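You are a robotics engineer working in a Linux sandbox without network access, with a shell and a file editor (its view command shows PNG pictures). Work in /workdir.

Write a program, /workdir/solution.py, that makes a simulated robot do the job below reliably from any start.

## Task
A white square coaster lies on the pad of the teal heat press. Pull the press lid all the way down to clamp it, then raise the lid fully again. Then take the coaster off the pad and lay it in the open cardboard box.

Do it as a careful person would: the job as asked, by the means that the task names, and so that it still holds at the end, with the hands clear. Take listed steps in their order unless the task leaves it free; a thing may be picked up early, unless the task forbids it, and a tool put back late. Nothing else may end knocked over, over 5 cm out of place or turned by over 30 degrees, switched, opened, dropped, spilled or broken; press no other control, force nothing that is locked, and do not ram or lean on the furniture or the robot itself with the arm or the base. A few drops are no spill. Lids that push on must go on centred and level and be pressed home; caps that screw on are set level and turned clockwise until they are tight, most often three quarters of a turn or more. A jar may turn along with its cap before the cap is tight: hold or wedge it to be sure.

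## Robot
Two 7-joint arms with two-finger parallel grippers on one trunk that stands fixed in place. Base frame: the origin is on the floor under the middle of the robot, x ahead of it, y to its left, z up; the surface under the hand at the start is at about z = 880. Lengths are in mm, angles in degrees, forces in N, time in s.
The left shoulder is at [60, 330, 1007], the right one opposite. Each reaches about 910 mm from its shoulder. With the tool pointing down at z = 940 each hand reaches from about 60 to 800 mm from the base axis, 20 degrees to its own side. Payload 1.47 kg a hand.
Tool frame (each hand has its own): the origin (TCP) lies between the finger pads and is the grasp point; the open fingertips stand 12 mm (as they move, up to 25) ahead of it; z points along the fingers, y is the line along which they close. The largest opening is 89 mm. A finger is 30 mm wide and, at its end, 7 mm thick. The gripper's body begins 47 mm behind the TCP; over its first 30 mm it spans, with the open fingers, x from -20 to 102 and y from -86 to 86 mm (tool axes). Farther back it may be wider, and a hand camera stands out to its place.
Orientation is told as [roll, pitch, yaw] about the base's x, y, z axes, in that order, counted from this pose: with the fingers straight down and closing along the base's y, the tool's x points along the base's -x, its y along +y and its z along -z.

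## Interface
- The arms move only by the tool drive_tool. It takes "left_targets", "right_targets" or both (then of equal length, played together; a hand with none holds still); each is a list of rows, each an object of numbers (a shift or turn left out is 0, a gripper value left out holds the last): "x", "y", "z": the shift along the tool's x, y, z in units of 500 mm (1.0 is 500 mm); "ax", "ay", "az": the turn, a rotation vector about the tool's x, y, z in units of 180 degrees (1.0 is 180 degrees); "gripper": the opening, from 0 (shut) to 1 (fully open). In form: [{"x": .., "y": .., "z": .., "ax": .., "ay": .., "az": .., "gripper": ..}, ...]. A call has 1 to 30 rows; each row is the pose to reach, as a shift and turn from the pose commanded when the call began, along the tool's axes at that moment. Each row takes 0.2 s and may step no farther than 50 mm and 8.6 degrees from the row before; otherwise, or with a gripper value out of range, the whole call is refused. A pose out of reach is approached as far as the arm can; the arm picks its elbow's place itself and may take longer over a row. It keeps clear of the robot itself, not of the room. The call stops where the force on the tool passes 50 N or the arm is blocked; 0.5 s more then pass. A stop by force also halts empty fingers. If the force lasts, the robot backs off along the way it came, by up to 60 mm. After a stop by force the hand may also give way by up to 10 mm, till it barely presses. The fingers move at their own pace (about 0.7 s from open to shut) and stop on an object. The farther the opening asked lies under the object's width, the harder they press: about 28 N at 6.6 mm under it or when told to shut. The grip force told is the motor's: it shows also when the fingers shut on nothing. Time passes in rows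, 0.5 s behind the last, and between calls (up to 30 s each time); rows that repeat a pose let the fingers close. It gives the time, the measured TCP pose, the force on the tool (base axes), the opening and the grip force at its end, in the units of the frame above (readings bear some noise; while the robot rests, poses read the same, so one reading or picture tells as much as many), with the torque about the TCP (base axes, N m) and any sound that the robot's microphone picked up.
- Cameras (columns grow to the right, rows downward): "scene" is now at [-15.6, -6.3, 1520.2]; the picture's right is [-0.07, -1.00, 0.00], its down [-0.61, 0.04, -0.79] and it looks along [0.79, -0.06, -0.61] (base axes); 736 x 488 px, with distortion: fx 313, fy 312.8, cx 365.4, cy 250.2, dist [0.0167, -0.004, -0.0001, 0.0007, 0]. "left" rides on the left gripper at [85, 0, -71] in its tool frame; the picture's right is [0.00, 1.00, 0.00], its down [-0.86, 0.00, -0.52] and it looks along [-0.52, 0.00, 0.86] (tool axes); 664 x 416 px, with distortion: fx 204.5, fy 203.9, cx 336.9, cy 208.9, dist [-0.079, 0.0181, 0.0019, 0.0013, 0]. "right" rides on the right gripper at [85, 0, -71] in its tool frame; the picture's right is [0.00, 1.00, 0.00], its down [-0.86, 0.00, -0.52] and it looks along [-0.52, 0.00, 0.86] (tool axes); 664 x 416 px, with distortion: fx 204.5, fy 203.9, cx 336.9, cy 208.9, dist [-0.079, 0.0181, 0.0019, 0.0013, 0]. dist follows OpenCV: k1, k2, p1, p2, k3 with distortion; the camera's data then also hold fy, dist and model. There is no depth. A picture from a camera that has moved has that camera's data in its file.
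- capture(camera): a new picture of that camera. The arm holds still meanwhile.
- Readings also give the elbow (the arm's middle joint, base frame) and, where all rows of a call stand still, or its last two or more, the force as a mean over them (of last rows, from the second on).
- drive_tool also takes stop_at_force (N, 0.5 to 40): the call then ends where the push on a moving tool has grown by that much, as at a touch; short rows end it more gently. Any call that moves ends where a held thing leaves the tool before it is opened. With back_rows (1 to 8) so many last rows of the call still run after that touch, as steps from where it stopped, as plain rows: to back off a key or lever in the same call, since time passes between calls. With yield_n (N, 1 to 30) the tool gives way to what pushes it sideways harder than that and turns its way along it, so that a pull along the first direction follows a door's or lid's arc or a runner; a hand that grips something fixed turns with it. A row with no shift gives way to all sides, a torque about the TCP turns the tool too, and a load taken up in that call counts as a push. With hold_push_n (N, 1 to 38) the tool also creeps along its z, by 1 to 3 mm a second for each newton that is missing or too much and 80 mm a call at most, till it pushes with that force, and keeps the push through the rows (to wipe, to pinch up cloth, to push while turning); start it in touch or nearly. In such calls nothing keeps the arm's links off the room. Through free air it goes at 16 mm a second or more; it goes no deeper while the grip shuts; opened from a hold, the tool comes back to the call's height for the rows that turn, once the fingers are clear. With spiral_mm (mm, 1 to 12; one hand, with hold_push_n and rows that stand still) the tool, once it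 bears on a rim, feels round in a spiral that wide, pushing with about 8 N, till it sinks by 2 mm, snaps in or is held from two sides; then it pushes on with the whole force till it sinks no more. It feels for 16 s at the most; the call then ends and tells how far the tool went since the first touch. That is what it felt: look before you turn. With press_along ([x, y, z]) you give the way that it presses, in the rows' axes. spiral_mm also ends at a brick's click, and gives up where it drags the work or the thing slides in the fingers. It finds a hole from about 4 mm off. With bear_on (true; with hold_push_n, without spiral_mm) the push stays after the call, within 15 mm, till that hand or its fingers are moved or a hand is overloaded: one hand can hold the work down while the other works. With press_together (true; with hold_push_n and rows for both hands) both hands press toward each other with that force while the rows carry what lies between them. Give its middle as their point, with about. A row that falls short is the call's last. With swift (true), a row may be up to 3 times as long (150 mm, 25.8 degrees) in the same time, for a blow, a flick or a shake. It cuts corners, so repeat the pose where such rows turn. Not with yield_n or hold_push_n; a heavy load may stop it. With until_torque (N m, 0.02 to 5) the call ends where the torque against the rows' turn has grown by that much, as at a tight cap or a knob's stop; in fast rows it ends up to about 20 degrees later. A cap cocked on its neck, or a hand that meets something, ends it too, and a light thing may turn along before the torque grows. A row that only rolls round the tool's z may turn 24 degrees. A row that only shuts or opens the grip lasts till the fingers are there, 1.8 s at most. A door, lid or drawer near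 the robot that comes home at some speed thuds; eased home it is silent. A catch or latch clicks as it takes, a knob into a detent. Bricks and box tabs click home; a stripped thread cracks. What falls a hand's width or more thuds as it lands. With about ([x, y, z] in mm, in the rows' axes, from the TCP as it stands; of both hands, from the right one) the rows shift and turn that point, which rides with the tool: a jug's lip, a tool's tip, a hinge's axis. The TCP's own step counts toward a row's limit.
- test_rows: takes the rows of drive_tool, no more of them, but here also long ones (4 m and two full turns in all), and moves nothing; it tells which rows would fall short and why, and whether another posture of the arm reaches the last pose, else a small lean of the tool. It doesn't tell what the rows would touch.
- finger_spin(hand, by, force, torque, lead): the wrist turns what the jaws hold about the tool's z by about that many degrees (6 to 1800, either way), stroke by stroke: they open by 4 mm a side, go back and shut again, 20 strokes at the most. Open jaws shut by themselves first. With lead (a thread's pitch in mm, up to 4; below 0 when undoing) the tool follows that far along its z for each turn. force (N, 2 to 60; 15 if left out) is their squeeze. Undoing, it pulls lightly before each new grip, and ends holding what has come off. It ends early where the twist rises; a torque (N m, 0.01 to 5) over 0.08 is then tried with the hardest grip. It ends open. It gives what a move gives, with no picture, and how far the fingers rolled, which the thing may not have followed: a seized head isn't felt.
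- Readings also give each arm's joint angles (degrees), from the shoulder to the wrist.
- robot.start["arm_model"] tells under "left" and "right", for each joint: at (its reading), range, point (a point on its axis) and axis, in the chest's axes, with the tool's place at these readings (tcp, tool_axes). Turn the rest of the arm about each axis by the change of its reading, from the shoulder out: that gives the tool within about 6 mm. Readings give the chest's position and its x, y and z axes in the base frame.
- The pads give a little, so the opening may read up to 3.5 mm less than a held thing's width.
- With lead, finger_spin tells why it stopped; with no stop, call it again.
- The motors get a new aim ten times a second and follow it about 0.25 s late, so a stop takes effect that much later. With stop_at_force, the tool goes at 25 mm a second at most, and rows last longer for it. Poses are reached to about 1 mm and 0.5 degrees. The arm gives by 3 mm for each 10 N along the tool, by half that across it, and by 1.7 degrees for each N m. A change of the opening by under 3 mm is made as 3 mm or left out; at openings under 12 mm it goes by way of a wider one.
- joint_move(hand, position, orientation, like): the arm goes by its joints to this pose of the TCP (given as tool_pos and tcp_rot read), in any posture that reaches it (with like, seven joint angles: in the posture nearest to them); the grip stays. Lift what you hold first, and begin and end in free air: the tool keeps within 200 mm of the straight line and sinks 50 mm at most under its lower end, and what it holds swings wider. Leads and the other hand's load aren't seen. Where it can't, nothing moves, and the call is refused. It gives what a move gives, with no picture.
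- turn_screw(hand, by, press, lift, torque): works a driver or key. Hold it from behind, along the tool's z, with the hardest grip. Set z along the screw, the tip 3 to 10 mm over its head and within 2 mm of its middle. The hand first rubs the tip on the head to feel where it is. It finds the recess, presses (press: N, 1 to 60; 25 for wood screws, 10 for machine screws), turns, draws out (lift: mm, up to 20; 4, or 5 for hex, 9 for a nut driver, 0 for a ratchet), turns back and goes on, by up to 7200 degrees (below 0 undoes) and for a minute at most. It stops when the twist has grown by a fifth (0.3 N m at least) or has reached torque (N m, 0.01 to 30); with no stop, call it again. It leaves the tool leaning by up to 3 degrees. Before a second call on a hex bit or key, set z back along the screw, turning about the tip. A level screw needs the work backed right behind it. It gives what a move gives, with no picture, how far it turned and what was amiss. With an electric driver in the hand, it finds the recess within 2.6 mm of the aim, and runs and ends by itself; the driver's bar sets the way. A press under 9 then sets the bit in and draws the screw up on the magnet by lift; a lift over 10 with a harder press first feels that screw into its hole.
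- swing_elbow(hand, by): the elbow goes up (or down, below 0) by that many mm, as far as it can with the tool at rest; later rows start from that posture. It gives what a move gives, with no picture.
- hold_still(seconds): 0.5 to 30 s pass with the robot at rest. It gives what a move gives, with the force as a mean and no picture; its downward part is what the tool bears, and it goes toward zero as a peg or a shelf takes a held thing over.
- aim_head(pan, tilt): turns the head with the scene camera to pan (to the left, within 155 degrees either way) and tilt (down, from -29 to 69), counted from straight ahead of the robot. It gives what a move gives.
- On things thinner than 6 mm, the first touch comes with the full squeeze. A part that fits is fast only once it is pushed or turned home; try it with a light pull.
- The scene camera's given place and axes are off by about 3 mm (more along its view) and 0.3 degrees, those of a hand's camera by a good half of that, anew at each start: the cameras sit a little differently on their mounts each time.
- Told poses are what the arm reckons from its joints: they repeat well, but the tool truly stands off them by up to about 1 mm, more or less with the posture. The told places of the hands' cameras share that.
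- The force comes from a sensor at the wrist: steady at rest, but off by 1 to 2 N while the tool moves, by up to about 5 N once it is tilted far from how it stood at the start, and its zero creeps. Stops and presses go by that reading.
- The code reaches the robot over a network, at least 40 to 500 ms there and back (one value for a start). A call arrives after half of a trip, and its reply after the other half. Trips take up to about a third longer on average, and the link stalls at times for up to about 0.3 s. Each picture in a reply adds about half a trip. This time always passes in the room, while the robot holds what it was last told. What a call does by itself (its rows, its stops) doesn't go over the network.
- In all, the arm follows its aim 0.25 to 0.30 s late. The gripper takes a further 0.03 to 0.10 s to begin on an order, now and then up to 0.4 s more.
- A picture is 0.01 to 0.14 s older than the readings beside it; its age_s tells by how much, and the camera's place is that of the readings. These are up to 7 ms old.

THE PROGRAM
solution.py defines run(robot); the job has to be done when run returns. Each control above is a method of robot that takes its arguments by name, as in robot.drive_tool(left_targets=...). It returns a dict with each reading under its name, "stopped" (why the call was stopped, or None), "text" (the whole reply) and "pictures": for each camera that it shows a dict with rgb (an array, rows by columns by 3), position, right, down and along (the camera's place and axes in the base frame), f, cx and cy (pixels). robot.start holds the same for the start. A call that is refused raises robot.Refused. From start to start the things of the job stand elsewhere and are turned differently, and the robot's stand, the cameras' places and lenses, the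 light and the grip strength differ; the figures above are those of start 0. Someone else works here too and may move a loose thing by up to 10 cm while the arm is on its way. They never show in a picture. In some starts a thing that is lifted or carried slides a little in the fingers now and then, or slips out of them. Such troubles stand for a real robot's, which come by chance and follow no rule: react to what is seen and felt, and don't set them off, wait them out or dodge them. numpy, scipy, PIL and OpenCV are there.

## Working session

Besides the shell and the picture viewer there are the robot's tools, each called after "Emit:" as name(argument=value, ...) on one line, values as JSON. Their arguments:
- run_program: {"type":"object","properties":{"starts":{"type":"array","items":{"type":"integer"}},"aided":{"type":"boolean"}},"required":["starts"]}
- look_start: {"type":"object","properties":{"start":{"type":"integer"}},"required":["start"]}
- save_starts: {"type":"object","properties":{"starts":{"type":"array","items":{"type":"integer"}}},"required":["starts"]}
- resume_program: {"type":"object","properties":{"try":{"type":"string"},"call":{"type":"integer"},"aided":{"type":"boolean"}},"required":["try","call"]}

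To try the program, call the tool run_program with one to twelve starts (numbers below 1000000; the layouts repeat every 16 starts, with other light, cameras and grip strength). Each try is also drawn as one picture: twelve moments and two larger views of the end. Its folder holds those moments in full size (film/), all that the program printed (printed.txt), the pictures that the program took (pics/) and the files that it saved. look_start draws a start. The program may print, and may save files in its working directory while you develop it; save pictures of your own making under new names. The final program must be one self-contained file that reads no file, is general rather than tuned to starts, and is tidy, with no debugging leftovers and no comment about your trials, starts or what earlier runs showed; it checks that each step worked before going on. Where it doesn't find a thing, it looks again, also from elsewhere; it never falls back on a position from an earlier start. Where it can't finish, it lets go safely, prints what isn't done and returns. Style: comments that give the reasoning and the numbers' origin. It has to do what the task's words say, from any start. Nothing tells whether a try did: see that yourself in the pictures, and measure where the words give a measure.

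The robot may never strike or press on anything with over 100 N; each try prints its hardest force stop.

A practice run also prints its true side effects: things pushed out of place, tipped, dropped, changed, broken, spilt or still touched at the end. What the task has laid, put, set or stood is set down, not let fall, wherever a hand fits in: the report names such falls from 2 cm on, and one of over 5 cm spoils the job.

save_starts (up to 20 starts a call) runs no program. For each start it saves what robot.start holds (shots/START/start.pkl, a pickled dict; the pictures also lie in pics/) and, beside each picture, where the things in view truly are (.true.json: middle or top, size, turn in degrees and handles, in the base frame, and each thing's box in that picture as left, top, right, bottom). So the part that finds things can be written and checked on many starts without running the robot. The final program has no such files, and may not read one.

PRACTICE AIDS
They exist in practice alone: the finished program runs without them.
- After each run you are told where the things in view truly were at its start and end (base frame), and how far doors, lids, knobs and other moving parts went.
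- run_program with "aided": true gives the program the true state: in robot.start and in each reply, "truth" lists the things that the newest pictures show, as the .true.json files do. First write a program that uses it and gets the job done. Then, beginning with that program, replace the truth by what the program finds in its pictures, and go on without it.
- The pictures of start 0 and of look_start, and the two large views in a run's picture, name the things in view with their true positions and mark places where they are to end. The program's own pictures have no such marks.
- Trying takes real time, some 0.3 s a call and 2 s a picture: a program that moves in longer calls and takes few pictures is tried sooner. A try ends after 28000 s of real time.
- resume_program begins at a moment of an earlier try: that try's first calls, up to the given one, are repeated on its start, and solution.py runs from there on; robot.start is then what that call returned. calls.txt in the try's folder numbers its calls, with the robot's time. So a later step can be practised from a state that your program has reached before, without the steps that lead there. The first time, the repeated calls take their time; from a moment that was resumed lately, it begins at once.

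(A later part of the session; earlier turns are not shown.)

```bash
cd /workdir; cat src/d_job.py
```

```text
# ---------------------------------------------------------------- the lid

class Lid:
    """Works the press lid with the left hand, which grips the middle of the bar."""

    # The hand points 25 degrees down at the open lid and 45 at the shut one, which
    # keeps the wrist within reach and off the press. It turns on the round bar.
    PITCH_OPEN, PITCH_SHUT = 25.0, 45.0
    GAP = 46.0           # 12 mm of room on either side of the bar
    SHORT = 3.0          # the TCP stays that far short of the bar's middle
    STIFFNESS = 15.0     # N for each degree that the hand is told past a stop, as measured
    NUDGE = 0.6          # degrees a step near a stop, so that the force grows by 9 N at most

    def __init__(self, hand, pad):
        self.hand, self.pad = hand, pad
        self.home = hand.pose
        # The jaws fit the bar either way up. Take the roll that turns the last
        # joint toward the middle of its range.
        self.roll = [-1, -1, 1] if hand.reading("joint angles")[6] < 0 else [1, 1, 1]
        self.tare = np.zeros(3)
        self.near = False

    def grasp_pose(self, angle, back=0.0):
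        pitch = np.interp(angle, (0, LID_OPEN), (self.PITCH_SHUT, self.PITCH_OPEN))
        axes = slant(heading(self.pad.axes[:, 0]), pitch) * self.roll
        return Waypoint(bar_point(self.pad, angle) - (self.SHORT + back) * axes[:, 2], axes, self.GAP)

    def inspect(self, expected):
        """Look at the handle from in front of it, and give the lid's angle."""
        for back in (80, 110, 140):
            self.hand.move(self.grasp_pose(expected, back))
            view = self.hand.look()
            self.pad = fit_pad([view], self.pad) or self.pad
            angle = find_lid(view, self.pad)
            if angle is not None:
                return angle
        raise Trouble("the lid's handle was not found")

    def take(self, angle):
        self.hand.move(self.grasp_pose(angle, 45))
        self.near = True
        self.hand.move(self.grasp_pose(angle), step=5, stop_at_force=15)
        self.tare = self.hand.reading("contact_force")
        self.hand.grip(0)
        self.check_hold()

    def check_hold(self):
        if abs(self.hand.gap - BAR_THICKNESS) > 5:
            raise Trouble("the lid's handle is not between the fingers")

    def let_go(self):
        if self.near:
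            self.hand.grip(self.GAP)
            self.hand.move(self.hand.shifted(-80 * self.hand.pose.axes[:, 2]))
            self.near = False

    @property
    def angle(self):
        """The lid's angle, by where the gripping hand is."""
        at, axes = self.hand.pose
        behind, _, above = (at + self.SHORT * axes[:, 2] - self.pad.at) @ self.pad.axes
        return heading([HINGE_FROM_PAD[0] - behind, above - HINGE_FROM_PAD[1]]) - BAR_LEAD

    @property
    def opening_way(self):
        return self.pad.axes @ [sin(self.angle + BAR_LEAD), 0, cos(self.angle + BAR_LEAD)]

    @property
    def load(self):
        """The lid's push on the hand, counted toward open."""
        return (self.hand.reading("contact_force") - self.tare) @ self.opening_way

    def swing_to(self, goal):
        """Follow the bar's arc, in stages short enough to stay within a millimetre of it."""
        stages = np.linspace(self.angle, goal, int(abs(goal - self.angle) / 16) + 2)
        for start, end in zip(stages, stages[1:]):
            self.hand.move(*[gripping(self.grasp_pose(a)) for a in np.linspace(start, end, 5)[1:]])
            self.check_hold()

    def nudge(self, by):
        """Tell the hand a small angle farther along the arc, whether or not the lid follows."""
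        self.hand.move(self.hand.shifted(np.radians(by) * BAR_RADIUS * self.opening_way))
        self.check_hold()

    def clamp(self):
        """Pull the gripped lid down till its catch has clicked and it bears on the pad."""
        self.hand.clicked = False
        self.swing_to(2.5)
        for _ in range(16):
            # Without a click go on to 36 N; one more nudge would near the 50 N stop.
            if self.load > (14 if self.hand.clicked else 36):
                break
            self.nudge(-self.NUDGE)
        # The hinge's place is good to some 5 mm, which is one degree at the bar.
        if self.angle > 2 or self.load < 14:
            raise Trouble(f"the lid was not felt to shut; it stands at {self.angle:.0f} degrees")

    def open_fully(self):
        """Raise the gripped lid till its stop is felt, then take the strain off."""
        self.swing_to(max(self.angle, LID_OPEN - 4))
        running = np.clip(-self.load, 8, 25)       # the hinge's friction, about 10 N
        for _ in range(16):
            if -self.load > running + 8:
                self.nudge(self.load / self.STIFFNESS)
                return
            self.nudge(self.NUDGE)
        raise Trouble("the lid's upper stop was not felt")

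    def park(self):
        """Shut the hand and take it up and aside, clear of the other arm's way to the pad."""
        self.let_go()
        aside = np.array([300, self.pad.at[1] + 230, PAD_TOP + 375])
        self.hand.move(Waypoint(aside, self.home.axes, 0))


# ---------------------------------------------------------------- the coaster

class Carrier:
    """Moves the coaster with the right hand."""

    DRAG_PITCH = 55.0    # steep enough to press, flat enough to stay under the raised lid
    SCOOP_PITCH = 35.0   # the flattest at which the hand clears the press's base
    STAND_PITCH = 72.0   # the wrist then keeps 50 mm from the raised lid
    LAY_PITCH = 78.0     # the lower finger then fits between coaster and box wall
    # Seen from the pad's middle, the coaster is slid to overhang the front edge by 30 mm,
    # a little to the right and turned by 10 degrees, so that the wrist clears the left arm.
    LEDGE = Pose(np.array([-82.0, -40.0, 0.0]), level(10))
    DEEP = 52.0          # overlap for carrying; the palm is 72 mm behind the tips
    # Laying it flat: tilt, overlap, gap, and the foot's distance from the far wall. The
    # jaws open just ahead of the tilt, so that the upper finger never pins the coaster.
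    RECLINE = ((72, 35, 18, 12), (60, 30, 24, 8), (45, 27, 34, 4),
               (30, 24, 44, 2), (20, 20, 52, 1.5), (12, 15, 56, 1))
    FOOT_ROOM = 14.0     # from the far wall at touch-down, for the upper finger

    def __init__(self, hand, head, pad):
        self.hand, self.head, self.pad = hand, head, pad
        self.overlap = self.DEEP     # how far the held coaster reaches in between the fingers
        self.misjudged = 0.0         # what the scene camera adds to that

    @property
    def pad_yaw(self):
        return heading(self.pad.axes[:, 0])

    @property
    def holding(self):
        return 2 < self.hand.gap < 7 and self.hand.reading("grasp_force") > 5

    def on_pad(self, coaster):
        """The coaster's middle and turn, in the pad's frame."""
        return ((coaster.at - self.pad.at) @ self.pad.axes,
                nearest_side(heading(coaster.axes[:, 0]) - self.pad_yaw))

    def gate(self):
        """A place right of the pad, low and clear of the raised lid, by which to come and go."""
        return heel_at(self.pad.at + self.pad.axes @ [-125, -150, 154],
                       slant(self.pad_yaw, self.DRAG_PITCH))

    def view_pad(self, spot):
        """Look at a spot on the pad from close by, and give the coaster's pose."""
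        for offset in ([-45, 0, 70], [-75, -40, 110]):
            self.hand.move(heel_at(spot + self.pad.axes @ offset, slant(self.pad_yaw, self.DRAG_PITCH)))
            view = self.hand.look()
            # With both taken from one picture, the camera's error drops out of the overhang.
            self.pad = fit_pad([view], self.pad) or self.pad
            coaster = find_on_pad(view, self.pad)
            if coaster:
                return coaster
        raise Trouble("the coaster does not lie on the pad")

    def still_there(self, coaster):
        """A last look before touching, since others work here too."""
        now, borne = fit_coaster([self.hand.look()], coaster)
        return borne > 0.4 and np.linalg.norm(now.at - coaster.at) < 5

    def slide(self, coaster, goal):
        """Drag and twist the lying coaster to a pose under the shut fingertips."""
        twist = nearest_side(heading(goal.axes[:, 0]) - heading(coaster.axes[:, 0]))
        # The right arm turns freely to the left of straight ahead, so twist on that side.
        first = self.pad_yaw + max(0, -twist)
        axes = slant(first, self.DRAG_PITCH)
        # Press 5 mm beyond the middle, or the coaster would tip once it overhangs.
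        spot = coaster.at + 5 * level(first)[:, 0] + Z * THICKNESS / 2
        self.hand.move(heel_at(spot + 25 * Z, axes), heel_at(spot + 8 * Z, axes))
        if self.still_there(coaster):
            self.hand.touch_down(18)
            end = goal.at + 5 * level(first + twist)[:, 0]
            end[2] = self.hand.heel_height()
            # 4 N on the rubber tips is enough to take the coaster along.
            self.hand.move(gripping(heel_at(end, slant(first + twist, self.DRAG_PITCH))),
                           step=10, hold_push_n=4, press_along=(-Z @ axes).tolist())
        self.hand.move(self.hand.shifted(20 * Z))

    def overhangs(self, coaster):
        """Whether the finger can get 20 mm under the near edge without meeting the pad."""
        (behind, aside, _), yaw = self.on_pad(coaster)
        overhang = SIDE / 2 * cos(yaw) - behind - PAD_SIZE[0] / 2
        return (overhang > 23 + 15 * abs(sin(yaw)) and behind > 8 - PAD_SIZE[0] / 2
                and abs(aside - self.LEDGE.at[1]) < 20 and abs(yaw - heading(self.LEDGE.axes[:, 0])) < 7)

    def scoop(self, coaster):
        """Pinch the overhanging edge and stand the coaster up on its far edge."""
        hand, pitch, gap = self.hand, self.SCOOP_PITCH, 20.0
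        yaw = nearest_side(heading(coaster.axes[:, 0]), self.pad_yaw)
        ahead, axes = level(yaw)[:, 0], slant(yaw, pitch)
        edge = coaster.at - ahead * SIDE / 2 - Z * THICKNESS / 2
        front = edge - 15 * ahead
        hand.move(heel_at(front + 25 * Z, axes, gap), heel_at(front - 4 * Z, axes, gap))
        if not self.still_there(coaster):
            raise Trouble("the coaster has been moved")
        # There are just 12 mm under the coaster, so feel for the base and keep 1 mm over it.
        hand.touch_down(18)
        front[2] = hand.heel_height(gap) + 1
        if abs(front[2] - BASE_TOP) > 5:
            raise Trouble("the finger did not get down beside the pad")
        overlap = (edge[2] - front[2] - TIP_THICKNESS * cos(pitch)) / sin(pitch)
        # Push the coaster on by 5 mm, more than the camera's error, so that its edge
        # surely rests on the finger.
        foot = edge + (SIDE + 5) * ahead
        hand.move(heel_at(front, axes, gap), prop(foot, yaw, 0, pitch, overlap, gap),
                  step=5, stop_at_force=10)
        hand.grip(0)
        # The jaws bite at an angle, about 11 mm apart, and close as the coaster comes
        # into line with them. The bite shoves it on by 2 mm.
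        bite = hand.gap
        if not 6 < bite < 16:
            raise Trouble("the fingers missed the coaster's edge")
        foot += 2 * ahead
        hand.move(*[gripping(prop(foot, yaw, tilt, pitch, overlap,
                                  np.interp(tilt, (0, pitch), (bite, THICKNESS))))
                    for tilt in np.linspace(0, pitch, 7)[1:]])
        if not self.holding:
            raise Trouble("the coaster's edge slipped out of the fingers")
        hand.move(*[gripping(prop(foot + Z, yaw, tilt, tilt, overlap, THICKNESS))
                    for tilt in np.linspace(pitch, self.STAND_PITCH, 7)[1:]])

    def stand_on(self, height, farthest):
        """Lower the held coaster onto its edge; the hand's height then tells the overlap."""
        self.hand.touch_down(farthest)
        steepness = -self.hand.pose.axes[2, 2]
        overlap = SIDE - (self.hand.tip(THICKNESS)[2] - height) / steepness
        if not self.holding or not 3 < overlap < self.DEEP + 12:
            raise Trouble("the coaster did not come to stand where it should")
        self.overlap = overlap

    def lift(self):
        """Take a deep grip on the standing coaster, lift it, and see that the grip has held."""
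        hand = self.hand
        for _ in range(4):
            self.stand_on(PAD_TOP, 45)
            along = hand.pose.axes[:, 2]
            # The coaster leans on the lower finger while the jaws slide down it.
            hand.grip(12)
            hand.move(hand.shifted((self.DEEP - self.overlap) * along), step=6)
            hand.grip(0)
            self.overlap = self.DEEP
            # The overlap is known now, which shows the camera's error of up to 10 mm.
            seen = find_overlap(self.head.look(), hand.pose)
            self.misjudged = 0.0 if seen is None else np.clip(seen - self.DEEP, -12, 12)
            hand.move(hand.shifted(-30 * along), step=15)
            self.check_grip()
            # A grip that has given by more than a little is taken afresh.
            if self.overlap > self.DEEP - 12:
                return

    def check_grip(self):
        """Make sure that the coaster is still held, and note how far it has slid."""
        if not self.holding:
            raise Trouble("the coaster slipped out of the fingers")
        seen = find_overlap(self.head.look(), self.hand.pose)
        if seen is not None:
            self.overlap = min(seen - self.misjudged, self.DEEP)

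    def bring_to(self, spot, goal, arrived):
        """Slide the coaster, which lies near `spot` on the pad, till it is seen to have arrived."""
        for _ in range(6):
            coaster = self.view_pad(spot)
            if arrived(coaster):
                return coaster
            self.slide(coaster, Pose(self.pad.at + self.pad.axes @ goal.at, self.pad.axes @ goal.axes))
            spot = self.hand.tip(0) * [1, 1, 0] + Z * PAD_TOP
        raise Trouble("the coaster could not be slid into place")

    def centre(self, spot):
        """Slide the coaster back to the middle of the pad and take the hand away."""
        home = self.hand.pose
        self.hand.move(self.gate())
        self.bring_to(spot, Pose(np.zeros(3), level(0)),
                      lambda coaster: np.abs(self.on_pad(coaster)[0]).max() < 20)
        self.hand.move(self.gate(), Waypoint(*home))

    def pick(self, spot):
        """Take the coaster off the pad and bring it out from under the lid."""
        self.hand.move(self.gate())
        self.scoop(self.bring_to(spot, self.LEDGE, self.overhangs))
        self.lift()
        # Sideways first: the straight way to the box may lead through the raised lid.
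        self.hand.move(Waypoint(self.hand.pose.at + self.pad.axes @ [-30, -150, 0],
                                slant(self.pad_yaw, self.LAY_PITCH)), step=30)

    def back_off(self):
        """Get clear after a mishap; what lies between the fingers but isn't held stays behind."""
        hand = self.hand
        if self.holding:
            hand.drive(hand.shifted(max(PAD_TOP + 70 - hand.tip(0)[2], 0) * Z), step=15)
            return
        if 2 < hand.gap < 20:
            hand.grip(20)
        hand.drive(hand.shifted(-40 * hand.pose.axes[:, 2] + 10 * Z), step=10)
        hand.drive(hand.shifted(max(PAD_TOP + 90 - hand.tip(0)[2], 0) * Z), step=20)

    def held_over(self, foot, yaw):
        """The waypoint that has the held coaster's lower edge at `foot`."""
        return gripping(prop(foot, yaw, self.LAY_PITCH, self.LAY_PITCH, self.overlap, THICKNESS))

    def far_wall(self, box):
        """The foot of the box's wall that is farthest ahead, and the heading toward it."""
        long_yaw = heading(box.axes[:, 0])
        yaw = nearest_side(long_yaw)
        depth = BOX_INSIDE[0] if abs(cos(yaw - long_yaw)) > 0.5 else BOX_INSIDE[1]
        return box.at + level(yaw)[:, 0] * depth / 2, yaw

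    def hover(self, box, height):
        wall, yaw = self.far_wall(box)
        self.hand.move(self.held_over(wall - self.FOOT_ROOM * level(yaw)[:, 0] + height * Z, yaw), step=30)

    def set_in(self):
        """Stand the held coaster on the box's floor, before the far wall. Gives the box."""
        rim = BOX_RIM - BOX_FLOOR
        self.hover(self.head.box or self.head.find_box(), rim + 45)
        view = self.hand.look()
        if self.head.box_has_moved(view):
            raise Trouble("the box has been moved")
        # The scene camera finds the box to within 10 mm, the hand's to within 4.
        score, box = fit_box(view, self.head.box)
        if score < 0.35:
            box = self.head.box
        self.check_grip()
        self.hover(box, rim + 15)
        if self.head.box_has_moved():
            raise Trouble("the box has been moved")
        self.stand_on(BOX_FLOOR, self.hand.tip(THICKNESS)[2] - BOX_FLOOR - 20)
        # Touch can't tell the box's floor from the table, so look once more.
        if self.head.box_has_moved():
            raise Trouble("the box has been moved")
        return box

    def lay_flat(self, wall, yaw):
        """Lower the coaster, which stands before a wall, on the near finger till it is flat."""
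        hand, ahead = self.hand, level(yaw)[:, 0]
        hand.move(prop(wall - self.FOOT_ROOM * ahead, yaw, self.LAY_PITCH, self.LAY_PITCH, self.overlap, 16))
        hand.move(*[prop(wall - room * ahead, yaw, tilt, self.LAY_PITCH, overlap, gap)
                    for tilt, overlap, gap, room in self.RECLINE], step=6)
        # Its edge is now 20 mm up and slides down the finger as that draws back.
        hand.move(hand.shifted(-12 * ahead), step=3)
        hand.move(hand.shifted(120 * Z), step=25)

    def put_back(self):
        """Lay the held coaster on the pad again."""
        foot = self.pad.at + self.pad.axes @ [-45, -40, 0]
        above = self.held_over(foot + 30 * Z, self.pad_yaw)
        self.hand.move(above._replace(at=above.at + self.pad.axes @ [-30, -150, 0]), above)
        self.stand_on(PAD_TOP, 60)
        self.lay_flat(foot + self.FOOT_ROOM * self.pad.axes[:, 0], self.pad_yaw)

    def lies_in(self, box):
        """Whether the coaster is seen flat on the box's floor."""
        for look in (self.hand.look, self.head.look):
            for coaster in find_lying(look(), BOX_FLOOR):
                middle = (coaster.at - box.at) @ box.axes
                # Its middle can't come nearer to a wall than half its side; allow for errors.
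                if (np.abs(middle[:2]) < (np.array(BOX_INSIDE) - SIDE) / 2 + 15).all():
                    return True
        return False


# ---------------------------------------------------------------- the job

class Head:
    """The scene camera, which also keeps track of the box."""

    # Pan and tilt to search from; the camera sees about 100 degrees across.
    AIMS = ((30, 45), (-30, 45), (0, 62), (0, 42))

    def __init__(self, robot):
        self.robot = robot
        self.box = None

    def look(self):
        return View(self.robot.capture(camera="scene")["pictures"]["scene"])

    def search(self, find, *other_views):
        """What `find` gives for this view, else for the others, else with the head turned."""
        def views():
            yield self.look()
            yield from other_views
            for pan, tilt in self.AIMS:
                self.robot.aim_head(pan=pan, tilt=tilt)
                yield self.look()

        return next((found for found in map(find, views()) if found is not None), None)

    def find_box(self, *other_views):
        self.box = self.search(lambda view: find_box(view, self.box), *other_views)
        if self.box is None:
            raise Trouble("the box was not found")
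        return self.box

    def box_has_moved(self, *other_views):
        """Look for the box again. One camera repeats its place to 2 mm, two agree to 8."""
        before = self.box
        return np.linalg.norm(self.find_box(*other_views).at - before.at) > 8


class Job:
    TRIES = 5

    def __init__(self, robot):
        self.robot = robot
        self.head = Head(robot)
        self.left, self.right = Hand(robot, "left"), Hand(robot, "right")
        self.lid = self.carrier = None
        self.clamped = self.raised = self.laid = False

    def attempt(self, step, mend):
        """Do a step; if it fails, get clear and try it again from what is then seen."""
        for tries_left in reversed(range(self.TRIES)):
            try:
                return step()
            except Trouble as trouble:
                if not tries_left:
                    raise
                print(f"Trying again: {trouble}.")
                mend()

    def find_press(self):
        views = [View(picture) for picture in self.robot.start["pictures"].values()]
        pad = find_pad(views) or self.head.search(lambda view: find_pad([view]))
        if pad is None:
            raise Trouble("the heat press was not found")
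        self.lid = Lid(self.left, pad)
        self.carrier = Carrier(self.right, self.head, pad)

    def find_coaster(self, hand):
        """The middle of the coaster, which has to lie on the pad."""
        coaster = self.head.search(lambda view: find_on_pad(view, self.lid.pad), hand.look())
        if coaster is None:
            raise Trouble("the coaster does not lie on the pad")
        return coaster.at

    def lid_angle(self):
        """The lid's angle from close by, after a look from afar has told where to stand."""
        rough = find_lid(self.head.look(), self.lid.pad)
        return self.lid.inspect(LID_OPEN if rough is None else rough)

    def work_lid(self):
        lid = self.lid
        angle = self.lid_angle()
        if not self.clamped:
            spot = self.find_coaster(self.left)
            # Moved so far that it sticks out, it would be clamped only in part.
            if np.abs((spot - lid.pad.at) @ lid.pad.axes).max() > (PAD_SIZE[0] - SIDE) / 2:
                lid.park()
                self.carrier.centre(spot)
                angle = self.lid_angle()
        lid.take(angle)
        if not self.clamped:
            lid.clamp()
            self.clamped = True
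        lid.open_fully()
        lid.let_go()
        # The hand's camera judges the angle to about a degree.
        if lid.inspect(LID_OPEN) < LID_OPEN - 2:
            raise Trouble("the lid did not stay up")
        self.raised = True
        lid.park()

    def move_coaster(self):
        carrier = self.carrier
        if not carrier.holding:
            box = self.head.find_box(self.right.look())
            if carrier.lies_in(box):
                self.laid = True
                return
            carrier.pick(self.find_coaster(self.right))
        box = carrier.set_in()
        carrier.lay_flat(*carrier.far_wall(box))
        if not carrier.lies_in(box):
            raise Trouble("the coaster is not seen to lie flat in the box")
        self.laid = True

    def do(self):
        self.find_press()
        self.attempt(self.work_lid, self.lid.let_go)
        self.attempt(self.move_coaster, self.carrier.back_off)
        # The lid is held up by friction alone. From afar its angle is good to 2 degrees.
        angle = find_lid(self.head.look(), self.carrier.pad)
        if angle is not None and angle < LID_OPEN - 3:
            self.raised = False
            self.attempt(self.work_lid, self.lid.let_go)

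    def give_up(self):
        """Leave everything resting, with the hands free and clear."""
        if self.lid is None:
            return
        for step in (self.lid.let_go, self.carrier.back_off,
                     lambda: self.carrier.holding and self.carrier.put_back()):
            try:
                step()
            except (Trouble, self.robot.Refused) as trouble:
                print(f"While letting go: {trouble}.")


def run(robot):
    job = Job(robot)
    try:
        job.do()
        print("Done: the lid was clamped and raised again, and the coaster lies in the box.")
    except (Trouble, robot.Refused) as trouble:
        job.give_up()
        steps = (("clamping the lid", job.clamped), ("raising the lid", job.raised),
                 ("laying the coaster in the box", job.laid))
        print(f"Not done: {', '.join(name for name, done in steps if not done)}; {trouble}.")
```

```bash
cd /workdir; cat src/b_see.py
```

```text
# ---------------------------------------------------------------- seeing

class View:
    """A picture with its camera model and its colour measures.

    Colours are judged by the logarithms of channel ratios, which shade and
    exposure leave alone. Measured as (red/green, green/blue): the pad has
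    (0.55..0.8, 0..0.3), the teal (below -0.4, about 0), the coaster
    (-0.05..0.13, 0..0.15), wood and cardboard (0.15..0.37, 0.35..0.6).
    """

    def __init__(self, picture):
        self.origin = np.asarray(picture["position"], float)
        self.axes = np.array([picture[k] for k in ("right", "down", "along")], float)
        self.focal = np.array([picture["f"], picture.get("fy", picture["f"])], float)
        # The given centre counts from the corner of the first pixel, arrays from its middle.
        self.middle = np.array([picture["cx"], picture["cy"]], float) - 0.5
        self.lens = np.asarray(picture.get("dist", np.zeros(5)), float)
        # A slight blur and a small offset keep grain out of the ratios of dark pixels.
        rgb = cv2.GaussianBlur(picture["rgb"].astype(np.float32), (0, 0), 0.8) + 2
        red, green, blue = cv2.split(rgb)
        self.redness = np.log(red / green)
        self.yellowness = np.log(green / blue)
        self.light = np.log(rgb.mean(axis=2))
        # Only white is strong in its weakest channel.
        self.paleness = rgb.min(axis=2) / np.median(rgb.max(axis=2))
        self.red = (self.redness > 0.35) & (self.redness - self.yellowness > 0.2)
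        self.teal = (self.redness < -0.3) & (np.abs(self.yellowness) < 0.25)
        self.white = ((np.abs(self.redness - 0.04) < 0.16)
                      & (np.abs(self.yellowness - 0.08) < 0.17) & (self.paleness > 0.6))
        self.brown = ((np.abs(self.redness - 0.3) < 0.2)
                      & (np.abs(self.yellowness - 0.45) < 0.22))

    def project(self, points):
        """Pixels of points; far off the picture for what the camera can't see."""
        local = (points - self.origin) @ self.axes.T
        depth = np.maximum(local[..., 2], 1e-3)
        x, y = local[..., 0] / depth, local[..., 1] / depth
        # The lens polynomial holds to the picture's corners, r^2 of about 4.
        seen = x * x + y * y < 4.5
        x, y = np.where(seen, x, 0), np.where(seen, y, 0)
        r2 = x * x + y * y
        k1, k2, p1, p2, k3 = self.lens
        radial = 1 + r2 * (k1 + r2 * (k2 + r2 * k3))
        bent = np.stack([x * radial + 2 * p1 * x * y + p2 * (r2 + 2 * x * x),
                         y * radial + 2 * p2 * x * y + p1 * (r2 + 2 * y * y)], axis=-1)
        return np.where(seen[..., None], bent * self.focal + self.middle, -1000.0)

    def straighten(self, pixels):
        """Pixels as slopes (right, down) of their rays, free of distortion."""
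        scaled = (np.asarray(pixels, float) - self.middle) / self.focal
        return cv2.undistortPoints(scaled.reshape(-1, 1, 2), np.eye(3), self.lens)[:, 0]

    def on_level(self, pixels, height):
        """Where the pixels' rays meet a level plane, as (x, y)."""
        slopes = self.straighten(pixels)
        rays = np.column_stack([slopes, np.ones(len(slopes))]) @ self.axes
        reach = (height - self.origin[2]) / np.minimum(rays[:, 2], -0.02)
        return self.origin[:2] + rays[:, :2] * reach[:, None]

    def read(self, image, points):
        return sample(image, self.project(points))


def sample(image, pixels):
    """The image's values at these pixels; NaN outside it."""
    grid = np.asarray(pixels, np.float32)
    flat = grid.reshape(len(grid), -1, 2)
    values = cv2.remap(image.astype(np.float32, copy=False), flat, None, cv2.INTER_LINEAR)
    inside = ((flat >= 0) & (flat <= np.array(image.shape[::-1]) - 1)).all(axis=-1)
    return np.where(inside, values, np.nan).reshape(grid.shape[:-1])


def patches(mask, least=80):
    """Outlines of the mask's patches of at least that many pixels, largest first."""
    clean = cv2.morphologyEx(mask.astype(np.uint8), cv2.MORPH_OPEN, np.ones((3, 3)))
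    found = cv2.findContours(clean, cv2.RETR_EXTERNAL, cv2.CHAIN_APPROX_NONE)[0]
    found = sorted(found, key=cv2.contourArea, reverse=True)
    return [outline[:, 0] for outline in found if cv2.contourArea(outline) >= least]


def surround(mask, outline):
    """The share of a band 3 to 6 pixels outside the outline that lies in the mask."""
    filled = cv2.fillPoly(np.zeros(mask.shape, np.uint8), [outline], 1)
    band = cv2.dilate(filled, np.ones((13, 13))) > cv2.dilate(filled, np.ones((7, 7)))
    return mask[band].mean() if band.any() else 0.0


def flat_rectangle(view, outline, height):
    """Pose and side lengths of the level rectangle that the outline would be."""
    (x, y), sides, yaw = cv2.minAreaRect(view.on_level(outline, height).astype(np.float32))
    return Pose(np.array([x, y, height]), level(nearest_side(yaw))), np.array(sides)


def slab_outline(view, pose, size):
    """Points, in a slab's own frame, along the edges that bound it in this view.

    These are the edges with one face turned to the camera and one turned away.
    Each point comes with a second, 1 mm farther along its edge.
    """
    half = np.array(size) / 2
    camera = (view.origin - pose.at) @ pose.axes
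    points, onward = [], []
    for along, sign_a, sign_b in product((0, 1), (-1, 1), (-1, 1)):
        across = 1 - along
        if (sign_a * camera[across] > half[across]) == (sign_b * camera[2] > half[2]):
            continue
        edge = np.zeros((24, 3))
        edge[:, along] = np.linspace(-0.88, 0.88, 24) * half[along]
        edge[:, across], edge[:, 2] = sign_a * half[across], sign_b * half[2]
        points.append(edge)
        onward.append(edge + np.eye(3)[along])
    return np.reshape(points, (-1, 3)), np.reshape(onward, (-1, 3))


def edge_marks(view, image, drop, pose, size, reach):
    """Where the image falls most steeply, within `reach` pixels of a slab's outline.

    Gives the outline's points at which it falls by more than `drop`, the pixels
    of the falls, the outward directions there, and how many points were tried.
    """
    points, onward = slab_outline(view, pose, size)
    if not len(points):
        return points, np.zeros((0, 2)), np.zeros((0, 2)), 0
    pixels = view.project(pose.at + points @ pose.axes.T)
    tangent = view.project(pose.at + onward @ pose.axes.T) - pixels
    outward = unit(tangent[:, ::-1] * [1, -1] + 1e-9)
    outward *= np.where((outward * (pixels - view.project(pose.at))).sum(1) < 0, -1, 1)[:, None]
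    steps = np.arange(-reach - 1.5, reach + 1.51, 0.25)
    profile = sample(image, pixels[:, None] + steps[:, None] * outward[:, None])
    fall = np.nan_to_num(profile[:, :-12] - profile[:, 12:])      # over 3 pixels
    best = fall.argmax(axis=1)
    good = (fall.max(axis=1) > drop) & (best > 0) & (best < fall.shape[1] - 1)
    marks = pixels + steps[best + 6, None] * outward
    return points[good], marks[good], outward[good], len(points)


def fit_slab(views, feature, drop, pose, size, free=(0, 1, 5)):
    """Move a slab till its outline lies on the edges of a feature in the views.

    `free` picks from shifts along the slab's own x, y, z and turns about them;
    by default it stays in its plane. Gives the pose and the share of the outline
    that is borne out, in the view that shows it best.
    """
    def moved(change):
        twist = np.zeros(6)
        twist[list(free)] = change
        turn = Rotation.from_rotvec(twist[3:], degrees=True).as_matrix()
        return Pose(pose.at + pose.axes @ twist[:3], pose.axes @ turn)

    def misses(trial):
        # In units of what may be expected: a pixel, and 1.5 mm for the camera's place.
        return [((view.project(trial.at + points @ trial.axes.T) - marks) * outward).sum(1)
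                / (1 + 1.5 * view.focal[0] / np.linalg.norm(pose.at - view.origin))
                for view, (points, marks, outward, _) in zip(views, found)]

    for reach in (8, 5, 4):
        found = [edge_marks(v, getattr(v, feature), drop, pose, size, reach) for v in views]
        if sum(len(marks[0]) for marks in found) < 20:
            return pose, 0.0
        # The small second term holds still what the visible edges leave open.
        fit = least_squares(lambda c: np.concatenate(misses(moved(c)) + [0.01 * c]),
                            np.zeros(len(free)), loss="soft_l1", f_scale=0.5)
        pose = moved(fit.x)
    return pose, max((np.abs(miss) < 1).sum() / max(marks[3], 1)
                     for miss, marks in zip(misses(pose), found))


def fit_pad(views, pad):
    """Refine the pose of the pad's top, with x pointing to the hinge; None if it isn't there."""
    sink = Z * PAD_SIZE[2] / 2
    # From red to teal the redness falls by 1.2; half of that marks the edge.
    slab, borne = fit_slab(views, "redness", 0.6, Pose(pad.at - sink, pad.axes), PAD_SIZE)
    return Pose(slab.at + sink, slab.axes) if borne > 0.5 else None


def find_pad(views):
    """The pad is the red square of the right size that has teal around it."""
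    for view in views:
        for outline in patches(view.red, 300):
            guess, sides = flat_rectangle(view, outline, PAD_TOP)
            if np.abs(sides - PAD_SIZE[0]).max() < 35 and surround(view.teal, outline) > 0.5:
                pad = fit_pad(views, guess)
                if pad:
                    return pad
    return None


def bar_point(pad, lid):
    """The middle of the handle's bar when the lid stands at that angle."""
    hinge = np.array([HINGE_FROM_PAD[0], 0, HINGE_FROM_PAD[1]])
    spoke = BAR_RADIUS * np.array([-cos(lid + BAR_LEAD), 0, sin(lid + BAR_LEAD)])
    return pad.at + pad.axes @ (hinge + spoke)


def find_lid(view, pad):
    """The lid's angle: where the handle's black bar shows between lighter sides."""
    angles = np.arange(-2, LID_OPEN + 6, 0.2)
    across = pad.axes[:, 1]
    middles = np.array([bar_point(pad, angle) for angle in angles])
    aside = unit(np.cross(middles - view.origin, across))[:, None]
    bars = middles[:, None] + np.linspace(-45, 45, 19)[:, None] * across
    contrasts = []
    for side, (inner, outer) in product((-1, 1), ((0.2, 0.6), (0.4, 0.8))):
        dark, bright = (view.read(view.light, bars + side * share * BAR_THICKNESS * aside)
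                        for share in (inner, outer))
        contrasts.append(np.nan_to_num(bright - dark).mean(axis=1))
    score = np.minimum(contrasts[0] + contrasts[1], contrasts[2] + contrasts[3]) / 2
    # The bar is over twice as dark as the wall, a step of 0.7; ask for half of that.
    return angles[score.argmax()] if score.max() > 0.35 else None


def rim_contrast(view, places):
    """How well the view bears out the box's rim at each place (x, y, z, yaw), up to 1.

    Box and table are much the same brown, but the rim's top catches the light:
    it is brighter, by 0.1 to 0.6, than whatever shows just inside it, and mostly
    also than what shows just outside.
    """
    depths = np.tile(BOX_INSIDE, 2)[:, None, None]
    widths = np.tile(BOX_INSIDE[::-1], 2)[:, None, None]
    yaws = places[:, 3, None, None] + np.arange(0, 360, 90)[:, None]
    out = np.stack([cos(yaws), sin(yaws), 0 * yaws], axis=-1)
    rim = (places[:, None, None, :3] + out * (depths + BOX_WALL) / 2
           + np.cross(Z, out) * np.linspace(-0.45, 0.45, 15)[:, None] * widths)
    # Compare with points a wall's thickness or, from afar, two pixels away.
    distance = np.linalg.norm(rim - view.origin, axis=-1, keepdims=True)
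    step = out * np.maximum(BOX_WALL, 2 * distance / view.focal[0])
    top, inner, outer = (view.read(view.light, p) for p in (rim, rim - step, rim + step))
    contrast = 0.75 * np.tanh((top - inner) / 0.12) + 0.25 * np.tanh((top - outer) / 0.12)
    sides = np.nan_to_num(contrast * view.read(view.brown, rim)).mean(axis=2)
    # Two strong edges are found at any corner; three or four make a box.
    return np.sort(sides, axis=1) @ [0.25, 0.35, 0.25, 0.15]


def rim_candidates(view):
    """Likely places (x, y, z, yaw) of the rim anywhere on the table within reach."""
    cell, half = 3.0, 42
    xs, ys = np.arange(100, 900, cell), np.arange(-750, 750, cell)
    plane = np.stack(np.broadcast_arrays(xs[None], ys[:, None], BOX_RIM), axis=-1)
    light = np.nan_to_num(view.read(view.light, plane), nan=view.light.mean()).astype(np.float32)
    # Thin bright lines on brown, as seen from above at the rim's height.
    ridges = np.tanh((light - cv2.GaussianBlur(light, (0, 0), 2.0)) / 0.05)
    ridges = (ridges * np.nan_to_num(view.read(view.brown, plane))).astype(np.float32)
    sides = ((np.array(BOX_INSIDE) + BOX_WALL) / cell).tolist()
    found = []
    for yaw in range(0, 180, 3):
        corners = np.round(cv2.boxPoints(((half, half), sides, yaw)) * 16).astype(np.int32)
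        frame = np.zeros((2 * half + 1, 2 * half + 1), np.uint8)
        cv2.polylines(frame, [corners], True, 255, lineType=cv2.LINE_AA, shift=4)
        score = cv2.filter2D(ridges, -1, frame / frame.sum(), borderType=cv2.BORDER_CONSTANT)
        row, column = np.unravel_index(score.argmax(), score.shape)
        found.append((xs[column], ys[row], BOX_RIM, yaw))
    found = np.array(found)
    return list(found[np.argsort(-rim_contrast(view, found))[:6]])


def fit_rim(view, place):
    """The best score near a place of the rim, and the pose of the box that earns it."""
    grid = np.array(list(product(range(-2, 3), range(-2, 3), (-1, 0, 1), range(-2, 3))))
    # From close by, an error in the camera's height shows as one of scale, so the
    # rim may slide along the line of sight by a few millimetres.
    sight = unit(place[:3] - view.origin)
    grid = np.column_stack([grid[:, :2] @ [X, Y] + 0.6 * grid[:, 2:3] * sight, 0.6 * grid[:, 3]])
    for pitch in (4.0, 2.0, 1.0):
        places = place + grid * pitch
        scores = rim_contrast(view, places)
        # The score is flat across the rim's width, so take the middle of its peak.
        place = np.average(places, axis=0, weights=np.exp((scores - scores.max()) / 0.02))
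    return scores.max(), Pose(np.array([*place[:2], BOX_FLOOR]), level(place[3]))


def fit_box(view, box):
    """Score and pose of the box if it stands within about 10 mm of where it is expected."""
    return fit_rim(view, np.array([*box.at[:2], BOX_RIM, heading(box.axes[:, 0])]))


def find_box(view, last=None):
    """Pose of the middle of the box's floor, with x along its longer side, or None."""
    fits = [fit_rim(view, place) for place in rim_candidates(view)]
    if last is not None:
        # The box is nearly square: a rival turned by 90 degrees must be clearly better.
        score, box = fit_box(view, last)
        fits.append((score + 0.05, box))
    score, box = max(fits, key=lambda fit: fit[0])
    # A rim in full view scores 0.5 to 0.8, wood grain and shadows under 0.4.
    return box if score > 0.45 else None


def fit_coaster(views, guess, free=(0, 1, 5)):
    # The coaster is over twice as pale as anything it lies on; 0.25 is a third of that step.
    return fit_slab(views, "paleness", 0.25, guess, COASTER_SIZE, free)


def find_lying(view, height):
    """Poses of the white squares of the coaster's size that lie flat at that height."""
    for outline in patches(view.white):
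        guess, sides = flat_rectangle(view, outline, height + THICKNESS / 2)
        # Blur and the coaster's own rim add a few millimetres, cover takes some away.
        if sides.min() > SIDE - 25 and abs(sides.max() - SIDE) < 14:
            coaster, borne = fit_coaster([view], guess)
            if borne > 0.6:
                yield coaster


def find_on_pad(view, pad):
    """Pose of the coaster if it lies flat with its middle on the pad, else None."""
    for coaster in find_lying(view, PAD_TOP):
        if np.abs((coaster.at - pad.at) @ pad.axes).max() < PAD_SIZE[0] / 2:
            return coaster
    return None


def find_leaning(view):
    """Pose of the coaster at any tilt, with z upward, from its four corners; or None."""
    square = np.array([[-1, 1, 0], [1, 1, 0], [1, -1, 0], [-1, -1, 0]]) * SIDE / 2
    fits = []
    for outline in patches(view.white, 200):
        hull = cv2.convexHull(view.straighten(outline).astype(np.float32))
        corners = cv2.approxPolyDP(hull, 0.04 * cv2.arcLength(hull, True), True)
        if len(corners) != 4:
            continue
        # A flat square seen from one place has two possible poses; try both.
        _, turns, shifts, _ = cv2.solvePnPGeneric(square, corners[:, 0].astype(float), np.eye(3),
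                                                  None, flags=cv2.SOLVEPNP_IPPE)
        for turn, shift in zip(turns, shifts):
            axes = view.axes.T @ cv2.Rodrigues(turn)[0]
            guess = Pose(view.origin + shift[:, 0] @ view.axes,
                         axes if axes[2, 2] > 0 else axes * [1, -1, -1])
            if TABLE - 30 < guess.at[2] < PAD_TOP + SIDE:
                fits.append(fit_coaster([view], guess, range(6)))
    coaster, borne = max(fits, key=lambda fit: fit[1], default=(None, 0))
    return coaster if borne > 0.75 else None


def find_overlap(view, tool):
    """How far the held coaster reaches up between the fingers, or None if it doesn't show."""
    def held(overlap):
        tip = tool.at + finger_reach(THICKNESS) * tool.axes[:, 2]
        return Pose(tip + (SIDE / 2 - overlap) * tool.axes[:, 2], tool.axes[:, [2, 0, 1]])

    # Its free end is where the white stops along the fingers' line.
    overlaps = np.arange(0.0, 70.0)
    ends = np.array([held(o).at for o in overlaps]) + SIDE / 2 * tool.axes[:, 2]
    lines = ends[:, None] + np.linspace(-35, 35, 9)[:, None] * tool.axes[:, 0]
    before, beyond = (np.nan_to_num(view.read(view.paleness, lines + step * tool.axes[:, 2]))
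                      for step in (-5, 5))
    coaster, borne = fit_coaster([view], held(overlaps[(before - beyond).mean(axis=1).argmax()]))
    if borne < 0.4:
        return None
    return (held(0).at - coaster.at) @ tool.axes[:, 2]
```

```bash
cd /workdir; cat dev/trace.py; cat dev/summ.py; ls runs | tail -20; cat runs/014_start50/log.txt | cut -c1-220 | tail -70; cat runs/014_start50/printed.txt
```

```text
# ======== development tracing (not part of the final program)
import pickle as _pk, inspect as _ins, traceback as _tb
_LOG=open('log.txt','w',buffering=1)
def _say(*a): print(*a,file=_LOG)
class _Spy:
    def __init__(s,r): s._r=r; s.n=0; s.T={t['name']:t for t in r.start.get('truth',[])}; s.start=r.start; s.Refused=r.Refused; s.L=r.start
    def __getattr__(s,k):
        f=getattr(s._r,k)
        def call(**kw):
            fr=[x.function for x in _ins.stack(0)[1:12] if x.function not in('play','drive','move','look','call','<genexpr>','<lambda>','attempt','do','views','search','run','_run','<module>')]
            L=f(**kw); s.n+=1; tag=f"{s.n:3d} {'<'.join(fr[:2]):26s} t={L.get('time_s','')}"
            for t in L.get('truth',[]): s.T[t['name']]=t
            if 'right_finger_gap' in L: s.L=L
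            if k=='drive_tool':
                h='left' if 'left_targets' in kw else 'right'
                extra=[l[:70] for l in L['text'].split('\n') if not l.startswith(('left_','right_','chest','head','time_s','stops so','hardest',h+' joints allow','stopped'))]
                _say(tag,h[0],L[h+'_tool_pos'],[round(a) for a in L[h+'_tcp_rot']],'F',L[h+'_contact_force'],'gap',L[h+'_finger_gap'],'STOP '+L['stopped'].split(':')[-1][:45] if L['stopped'] else '',extra or '')
            elif k=='capture':
                c=kw['camera']; t={x['name']:x for x in L.get('truth',[])}; co=t.get('coaster with transfer'); o=''
                if co:
                    o=f"co {co['centre']} y{co['yaw']} t{co['tilt']}"
                    if 2<s.L['right_finger_gap']<7:
                        R=Rotation.from_euler('xyz',s.L['right_tcp_rot'],degrees=True).as_matrix()*[-1,1,-1]; o+=' ov %.0f'%(72.4-(np.array(co['centre'])-s.L['right_tool_pos'])@R[:,2])
                if 'mailer' in t and (fr+[''])[0] in('find_box','set_in','lies_in'): o+=f" box {t['mailer']['top'][:2]} {t['mailer']['yaw']}"
                if 'heat press lid' in t and (fr+[''])[0] in('inspect','lid_angle',''): o+=f" lid {t['heat press lid']['now']}"
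                _say(tag,'LOOK',c,o)
                _pk.dump((L['pictures'][c],{a:b for a,b in s.L.items() if a not in('pictures','truth')},dict(s.T)),open(f'{s.n:03d}{(fr+["end"])[0]}_{c}.pkl','wb'))
            else: _say(tag,k,kw)
            return L
        return call
def _fmt(x):
    if isinstance(x,Pose): return f"({x.at.round(1).tolist()} y{heading(x.axes[:,0]):.1f} t{np.degrees(np.arccos(min(1,abs(x.axes[2,2])))):.0f})"
    if isinstance(x,(tuple,list)): return '['+' '.join(map(_fmt,x))+']'
    return f'{x:.2f}' if isinstance(x,(float,np.floating)) else '' if isinstance(x,View) else str(x)
def _watch(o,n):
    f=o[n] if isinstance(o,dict) else getattr(o,n)
    def w(*a,**k):
        r=f(*a,**k); _say('        =',n,_fmt(r)); return r
    o.__setitem__(n,w) if isinstance(o,dict) else setattr(o,n,w)
for _n in('fit_pad','find_lid','find_box','fit_box','find_overlap','find_leaning','fit_coaster'): _watch(globals(),_n)
class Trouble(Exception):
    def __init__(s,*a): super().__init__(*a); _say('  TROUBLE',*a)
_run=run
def run(robot): _run(_Spy(robot))
import sys,re,glob
for d in sorted(glob.glob(f'/workdir/runs/{sys.argv[1]}*')):
    L=open(d+'/log.txt').read().split('\n'); o=[]
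    F=[max(abs(float(x)) for x in m.split(',')) for l in L for m in re.findall(r"F \[([^\]]*)\]",l)]
    ov=[m for l in L for m in re.findall(r"find_overlap ([0-9-]+|None)",l)]; tv=[m for l in L if 'check_grip' in l for m in re.findall(r" ov (-?\d+)",l)]
    lid=[m for l in L for m in re.findall(r"find_lid ([0-9-]+\.\d|None)",l)]
    print(d.split('/')[-1],'Fmax',max(F),'click',sum('click' in l for l in L),'lid',*lid,'| ov',*ov,'true',*tv,'| slides',sum('touch_down<slide' in l for l in L),'/',sum('still_there<slide' in l for l in L),[l.strip()[8:] for l in L if 'TROUBLE' in l] or '',[x for l in L for x in re.findall(r"\['(.*)'\]",l) if 'click' not in x] or '')
010_start31
011_start21
011_start32
011_start33
011_start35
011_start36
011_start39
011_start41
011_start43
011_start44
011_start46
012_start47
012_start53
013_start53
014_start47
014_start50
014_start54
014_start56
014_start58
014_start61
        = fit_box [0.10 ([533.1, -99.7, 884.0] y11.8 t0)]
        = find_box None
 79 find_box<move_coaster      t=92.2 aim_head {'pan': 0, 'tilt': 62}
 80 find_box<move_coaster      t= LOOK scene co [459.0, 175.0, 957.0] y10.0 t0
        = fit_box [0.01 ([537.4, -101.4, 884.0] y13.2 t0)]
        = find_box None
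 81 find_box<move_coaster      t=94.5 aim_head {'pan': 0, 'tilt': 42}
 82 find_box<move_coaster      t= LOOK scene co [459.0, 175.0, 957.0] y10.0 t0
        = fit_box [0.11 ([533.7, -101.1, 884.0] y12.2 t0)]
        = find_box None
  TROUBLE the box was not found
 83 back_off<_run_code         t=97.2 r [318.3, 154.1, 1092.0] [55, 0, -81] F [-0.2, -0.5, 0.2] gap 20.0  
 84 back_off<_run_code         t=98.1 r [318.4, 154.1, 1091.8] [55, 0, -81] F [-0.2, -0.4, 0.2] gap 20.0  
 85 move_coaster<_run_code     t= LOOK right co [459.0, 175.0, 957.0] y10.0 t0
 86 find_box<move_coaster      t= LOOK scene co [459.0, 175.0, 957.0] y10.0 t0
        = find_box None
        = find_box None
 87 find_box<move_coaster      t=101.8 aim_head {'pan': 30, 'tilt': 45}
 88 find_box<move_coaster      t= LOOK scene co [459.0, 175.0, 957.0] y10.0 t0
        = find_box None
 89 find_box<move_coaster      t=104.7 aim_head {'pan': -30, 'tilt': 45}
 90 find_box<move_coaster      t= LOOK scene co [459.0, 175.0, 957.0] y10.0 t0
        = find_box None
 91 find_box<move_coaster      t=107.3 aim_head {'pan': 0, 'tilt': 62}
 92 find_box<move_coaster      t= LOOK scene co [459.0, 175.0, 957.0] y10.0 t0
        = find_box None
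 93 find_box<move_coaster      t=109.7 aim_head {'pan': 0, 'tilt': 42}
 94 find_box<move_coaster      t= LOOK scene co [459.0, 175.0, 957.0] y10.0 t0
        = find_box None
  TROUBLE the box was not found
 95 back_off<_run_code         t=112.5 r [286.1, 149.1, 1124.9] [55, 0, -81] F [-0.3, -0.5, 0.3] gap 20.0  
 96 back_off<_run_code         t=113.3 r [286.0, 149.2, 1125.1] [55, 0, -81] F [-0.2, -0.5, 0.3] gap 20.0  
 97 move_coaster<_run_code     t= LOOK right co [459.0, 175.0, 957.0] y10.0 t0
 98 find_box<move_coaster      t= LOOK scene co [459.0, 175.0, 957.0] y10.0 t0
        = find_box None
        = find_box None
 99 find_box<move_coaster      t=117.1 aim_head {'pan': 30, 'tilt': 45}
100 find_box<move_coaster      t= LOOK scene co [459.0, 175.0, 957.0] y10.0 t0
        = find_box None
101 find_box<move_coaster      t=120.3 aim_head {'pan': -30, 'tilt': 45}
102 find_box<move_coaster      t= LOOK scene co [459.0, 175.0, 957.0] y10.0 t0
        = find_box None
103 find_box<move_coaster      t=122.8 aim_head {'pan': 0, 'tilt': 62}
104 find_box<move_coaster      t= LOOK scene co [459.0, 175.0, 957.0] y10.0 t0 box [544.0, -100.0] 13.0
        = find_box None
105 find_box<move_coaster      t=125.1 aim_head {'pan': 0, 'tilt': 42}
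106 find_box<move_coaster      t= LOOK scene co [459.0, 175.0, 957.0] y10.0 t0
        = find_box None
  TROUBLE the box was not found
107 back_off<_run_code         t=127.9 r [254.1, 144.1, 1158.2] [55, 0, -81] F [-0.3, -0.5, -0.1] gap 20.0  
108 back_off<_run_code         t=128.8 r [254.1, 144.3, 1157.8] [55, 0, -81] F [-0.4, -0.6, 0.2] gap 20.0  
109 move_coaster<_run_code     t= LOOK right co [459.0, 175.0, 957.0] y10.0 t0
110 find_box<move_coaster      t= LOOK scene co [459.0, 175.0, 957.0] y10.0 t0
        = find_box None
        = find_box None
111 find_box<move_coaster      t=132.2 aim_head {'pan': 30, 'tilt': 45}
112 find_box<move_coaster      t= LOOK scene co [459.0, 175.0, 957.0] y10.0 t0
        = find_box None
113 find_box<move_coaster      t=135.0 aim_head {'pan': -30, 'tilt': 45}
114 find_box<move_coaster      t= LOOK scene co [459.0, 175.0, 957.0] y10.0 t0
        = find_box None
115 find_box<move_coaster      t=137.5 aim_head {'pan': 0, 'tilt': 62}
116 find_box<move_coaster      t= LOOK scene co [459.0, 175.0, 957.0] y10.0 t0 box [544.0, -100.0] 13.0
        = find_box None
117 find_box<move_coaster      t=140.0 aim_head {'pan': 0, 'tilt': 42}
118 find_box<move_coaster      t= LOOK scene co [459.0, 175.0, 957.0] y10.0 t0
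        = find_box None
  TROUBLE the box was not found
119 back_off<give_up           t=142.8 r [221.5, 138.7, 1190.6] [55, 0, -81] F [-0.4, -0.6, 0.3] gap 20.0  
120 back_off<give_up           t=143.7 r [221.7, 138.6, 1190.7] [55, 0, -81] F [-0.4, -0.7, 0.2] gap 20.0  
Trying again: the left hand fell short of its goal (out of reach).
Trying again: the lid's handle was not found.
Trying again: the coaster has been moved.
Trying again: the box was not found.
Trying again: the box was not found.
Trying again: the box was not found.
Not done: laying the coaster in the box; the box was not found.
```

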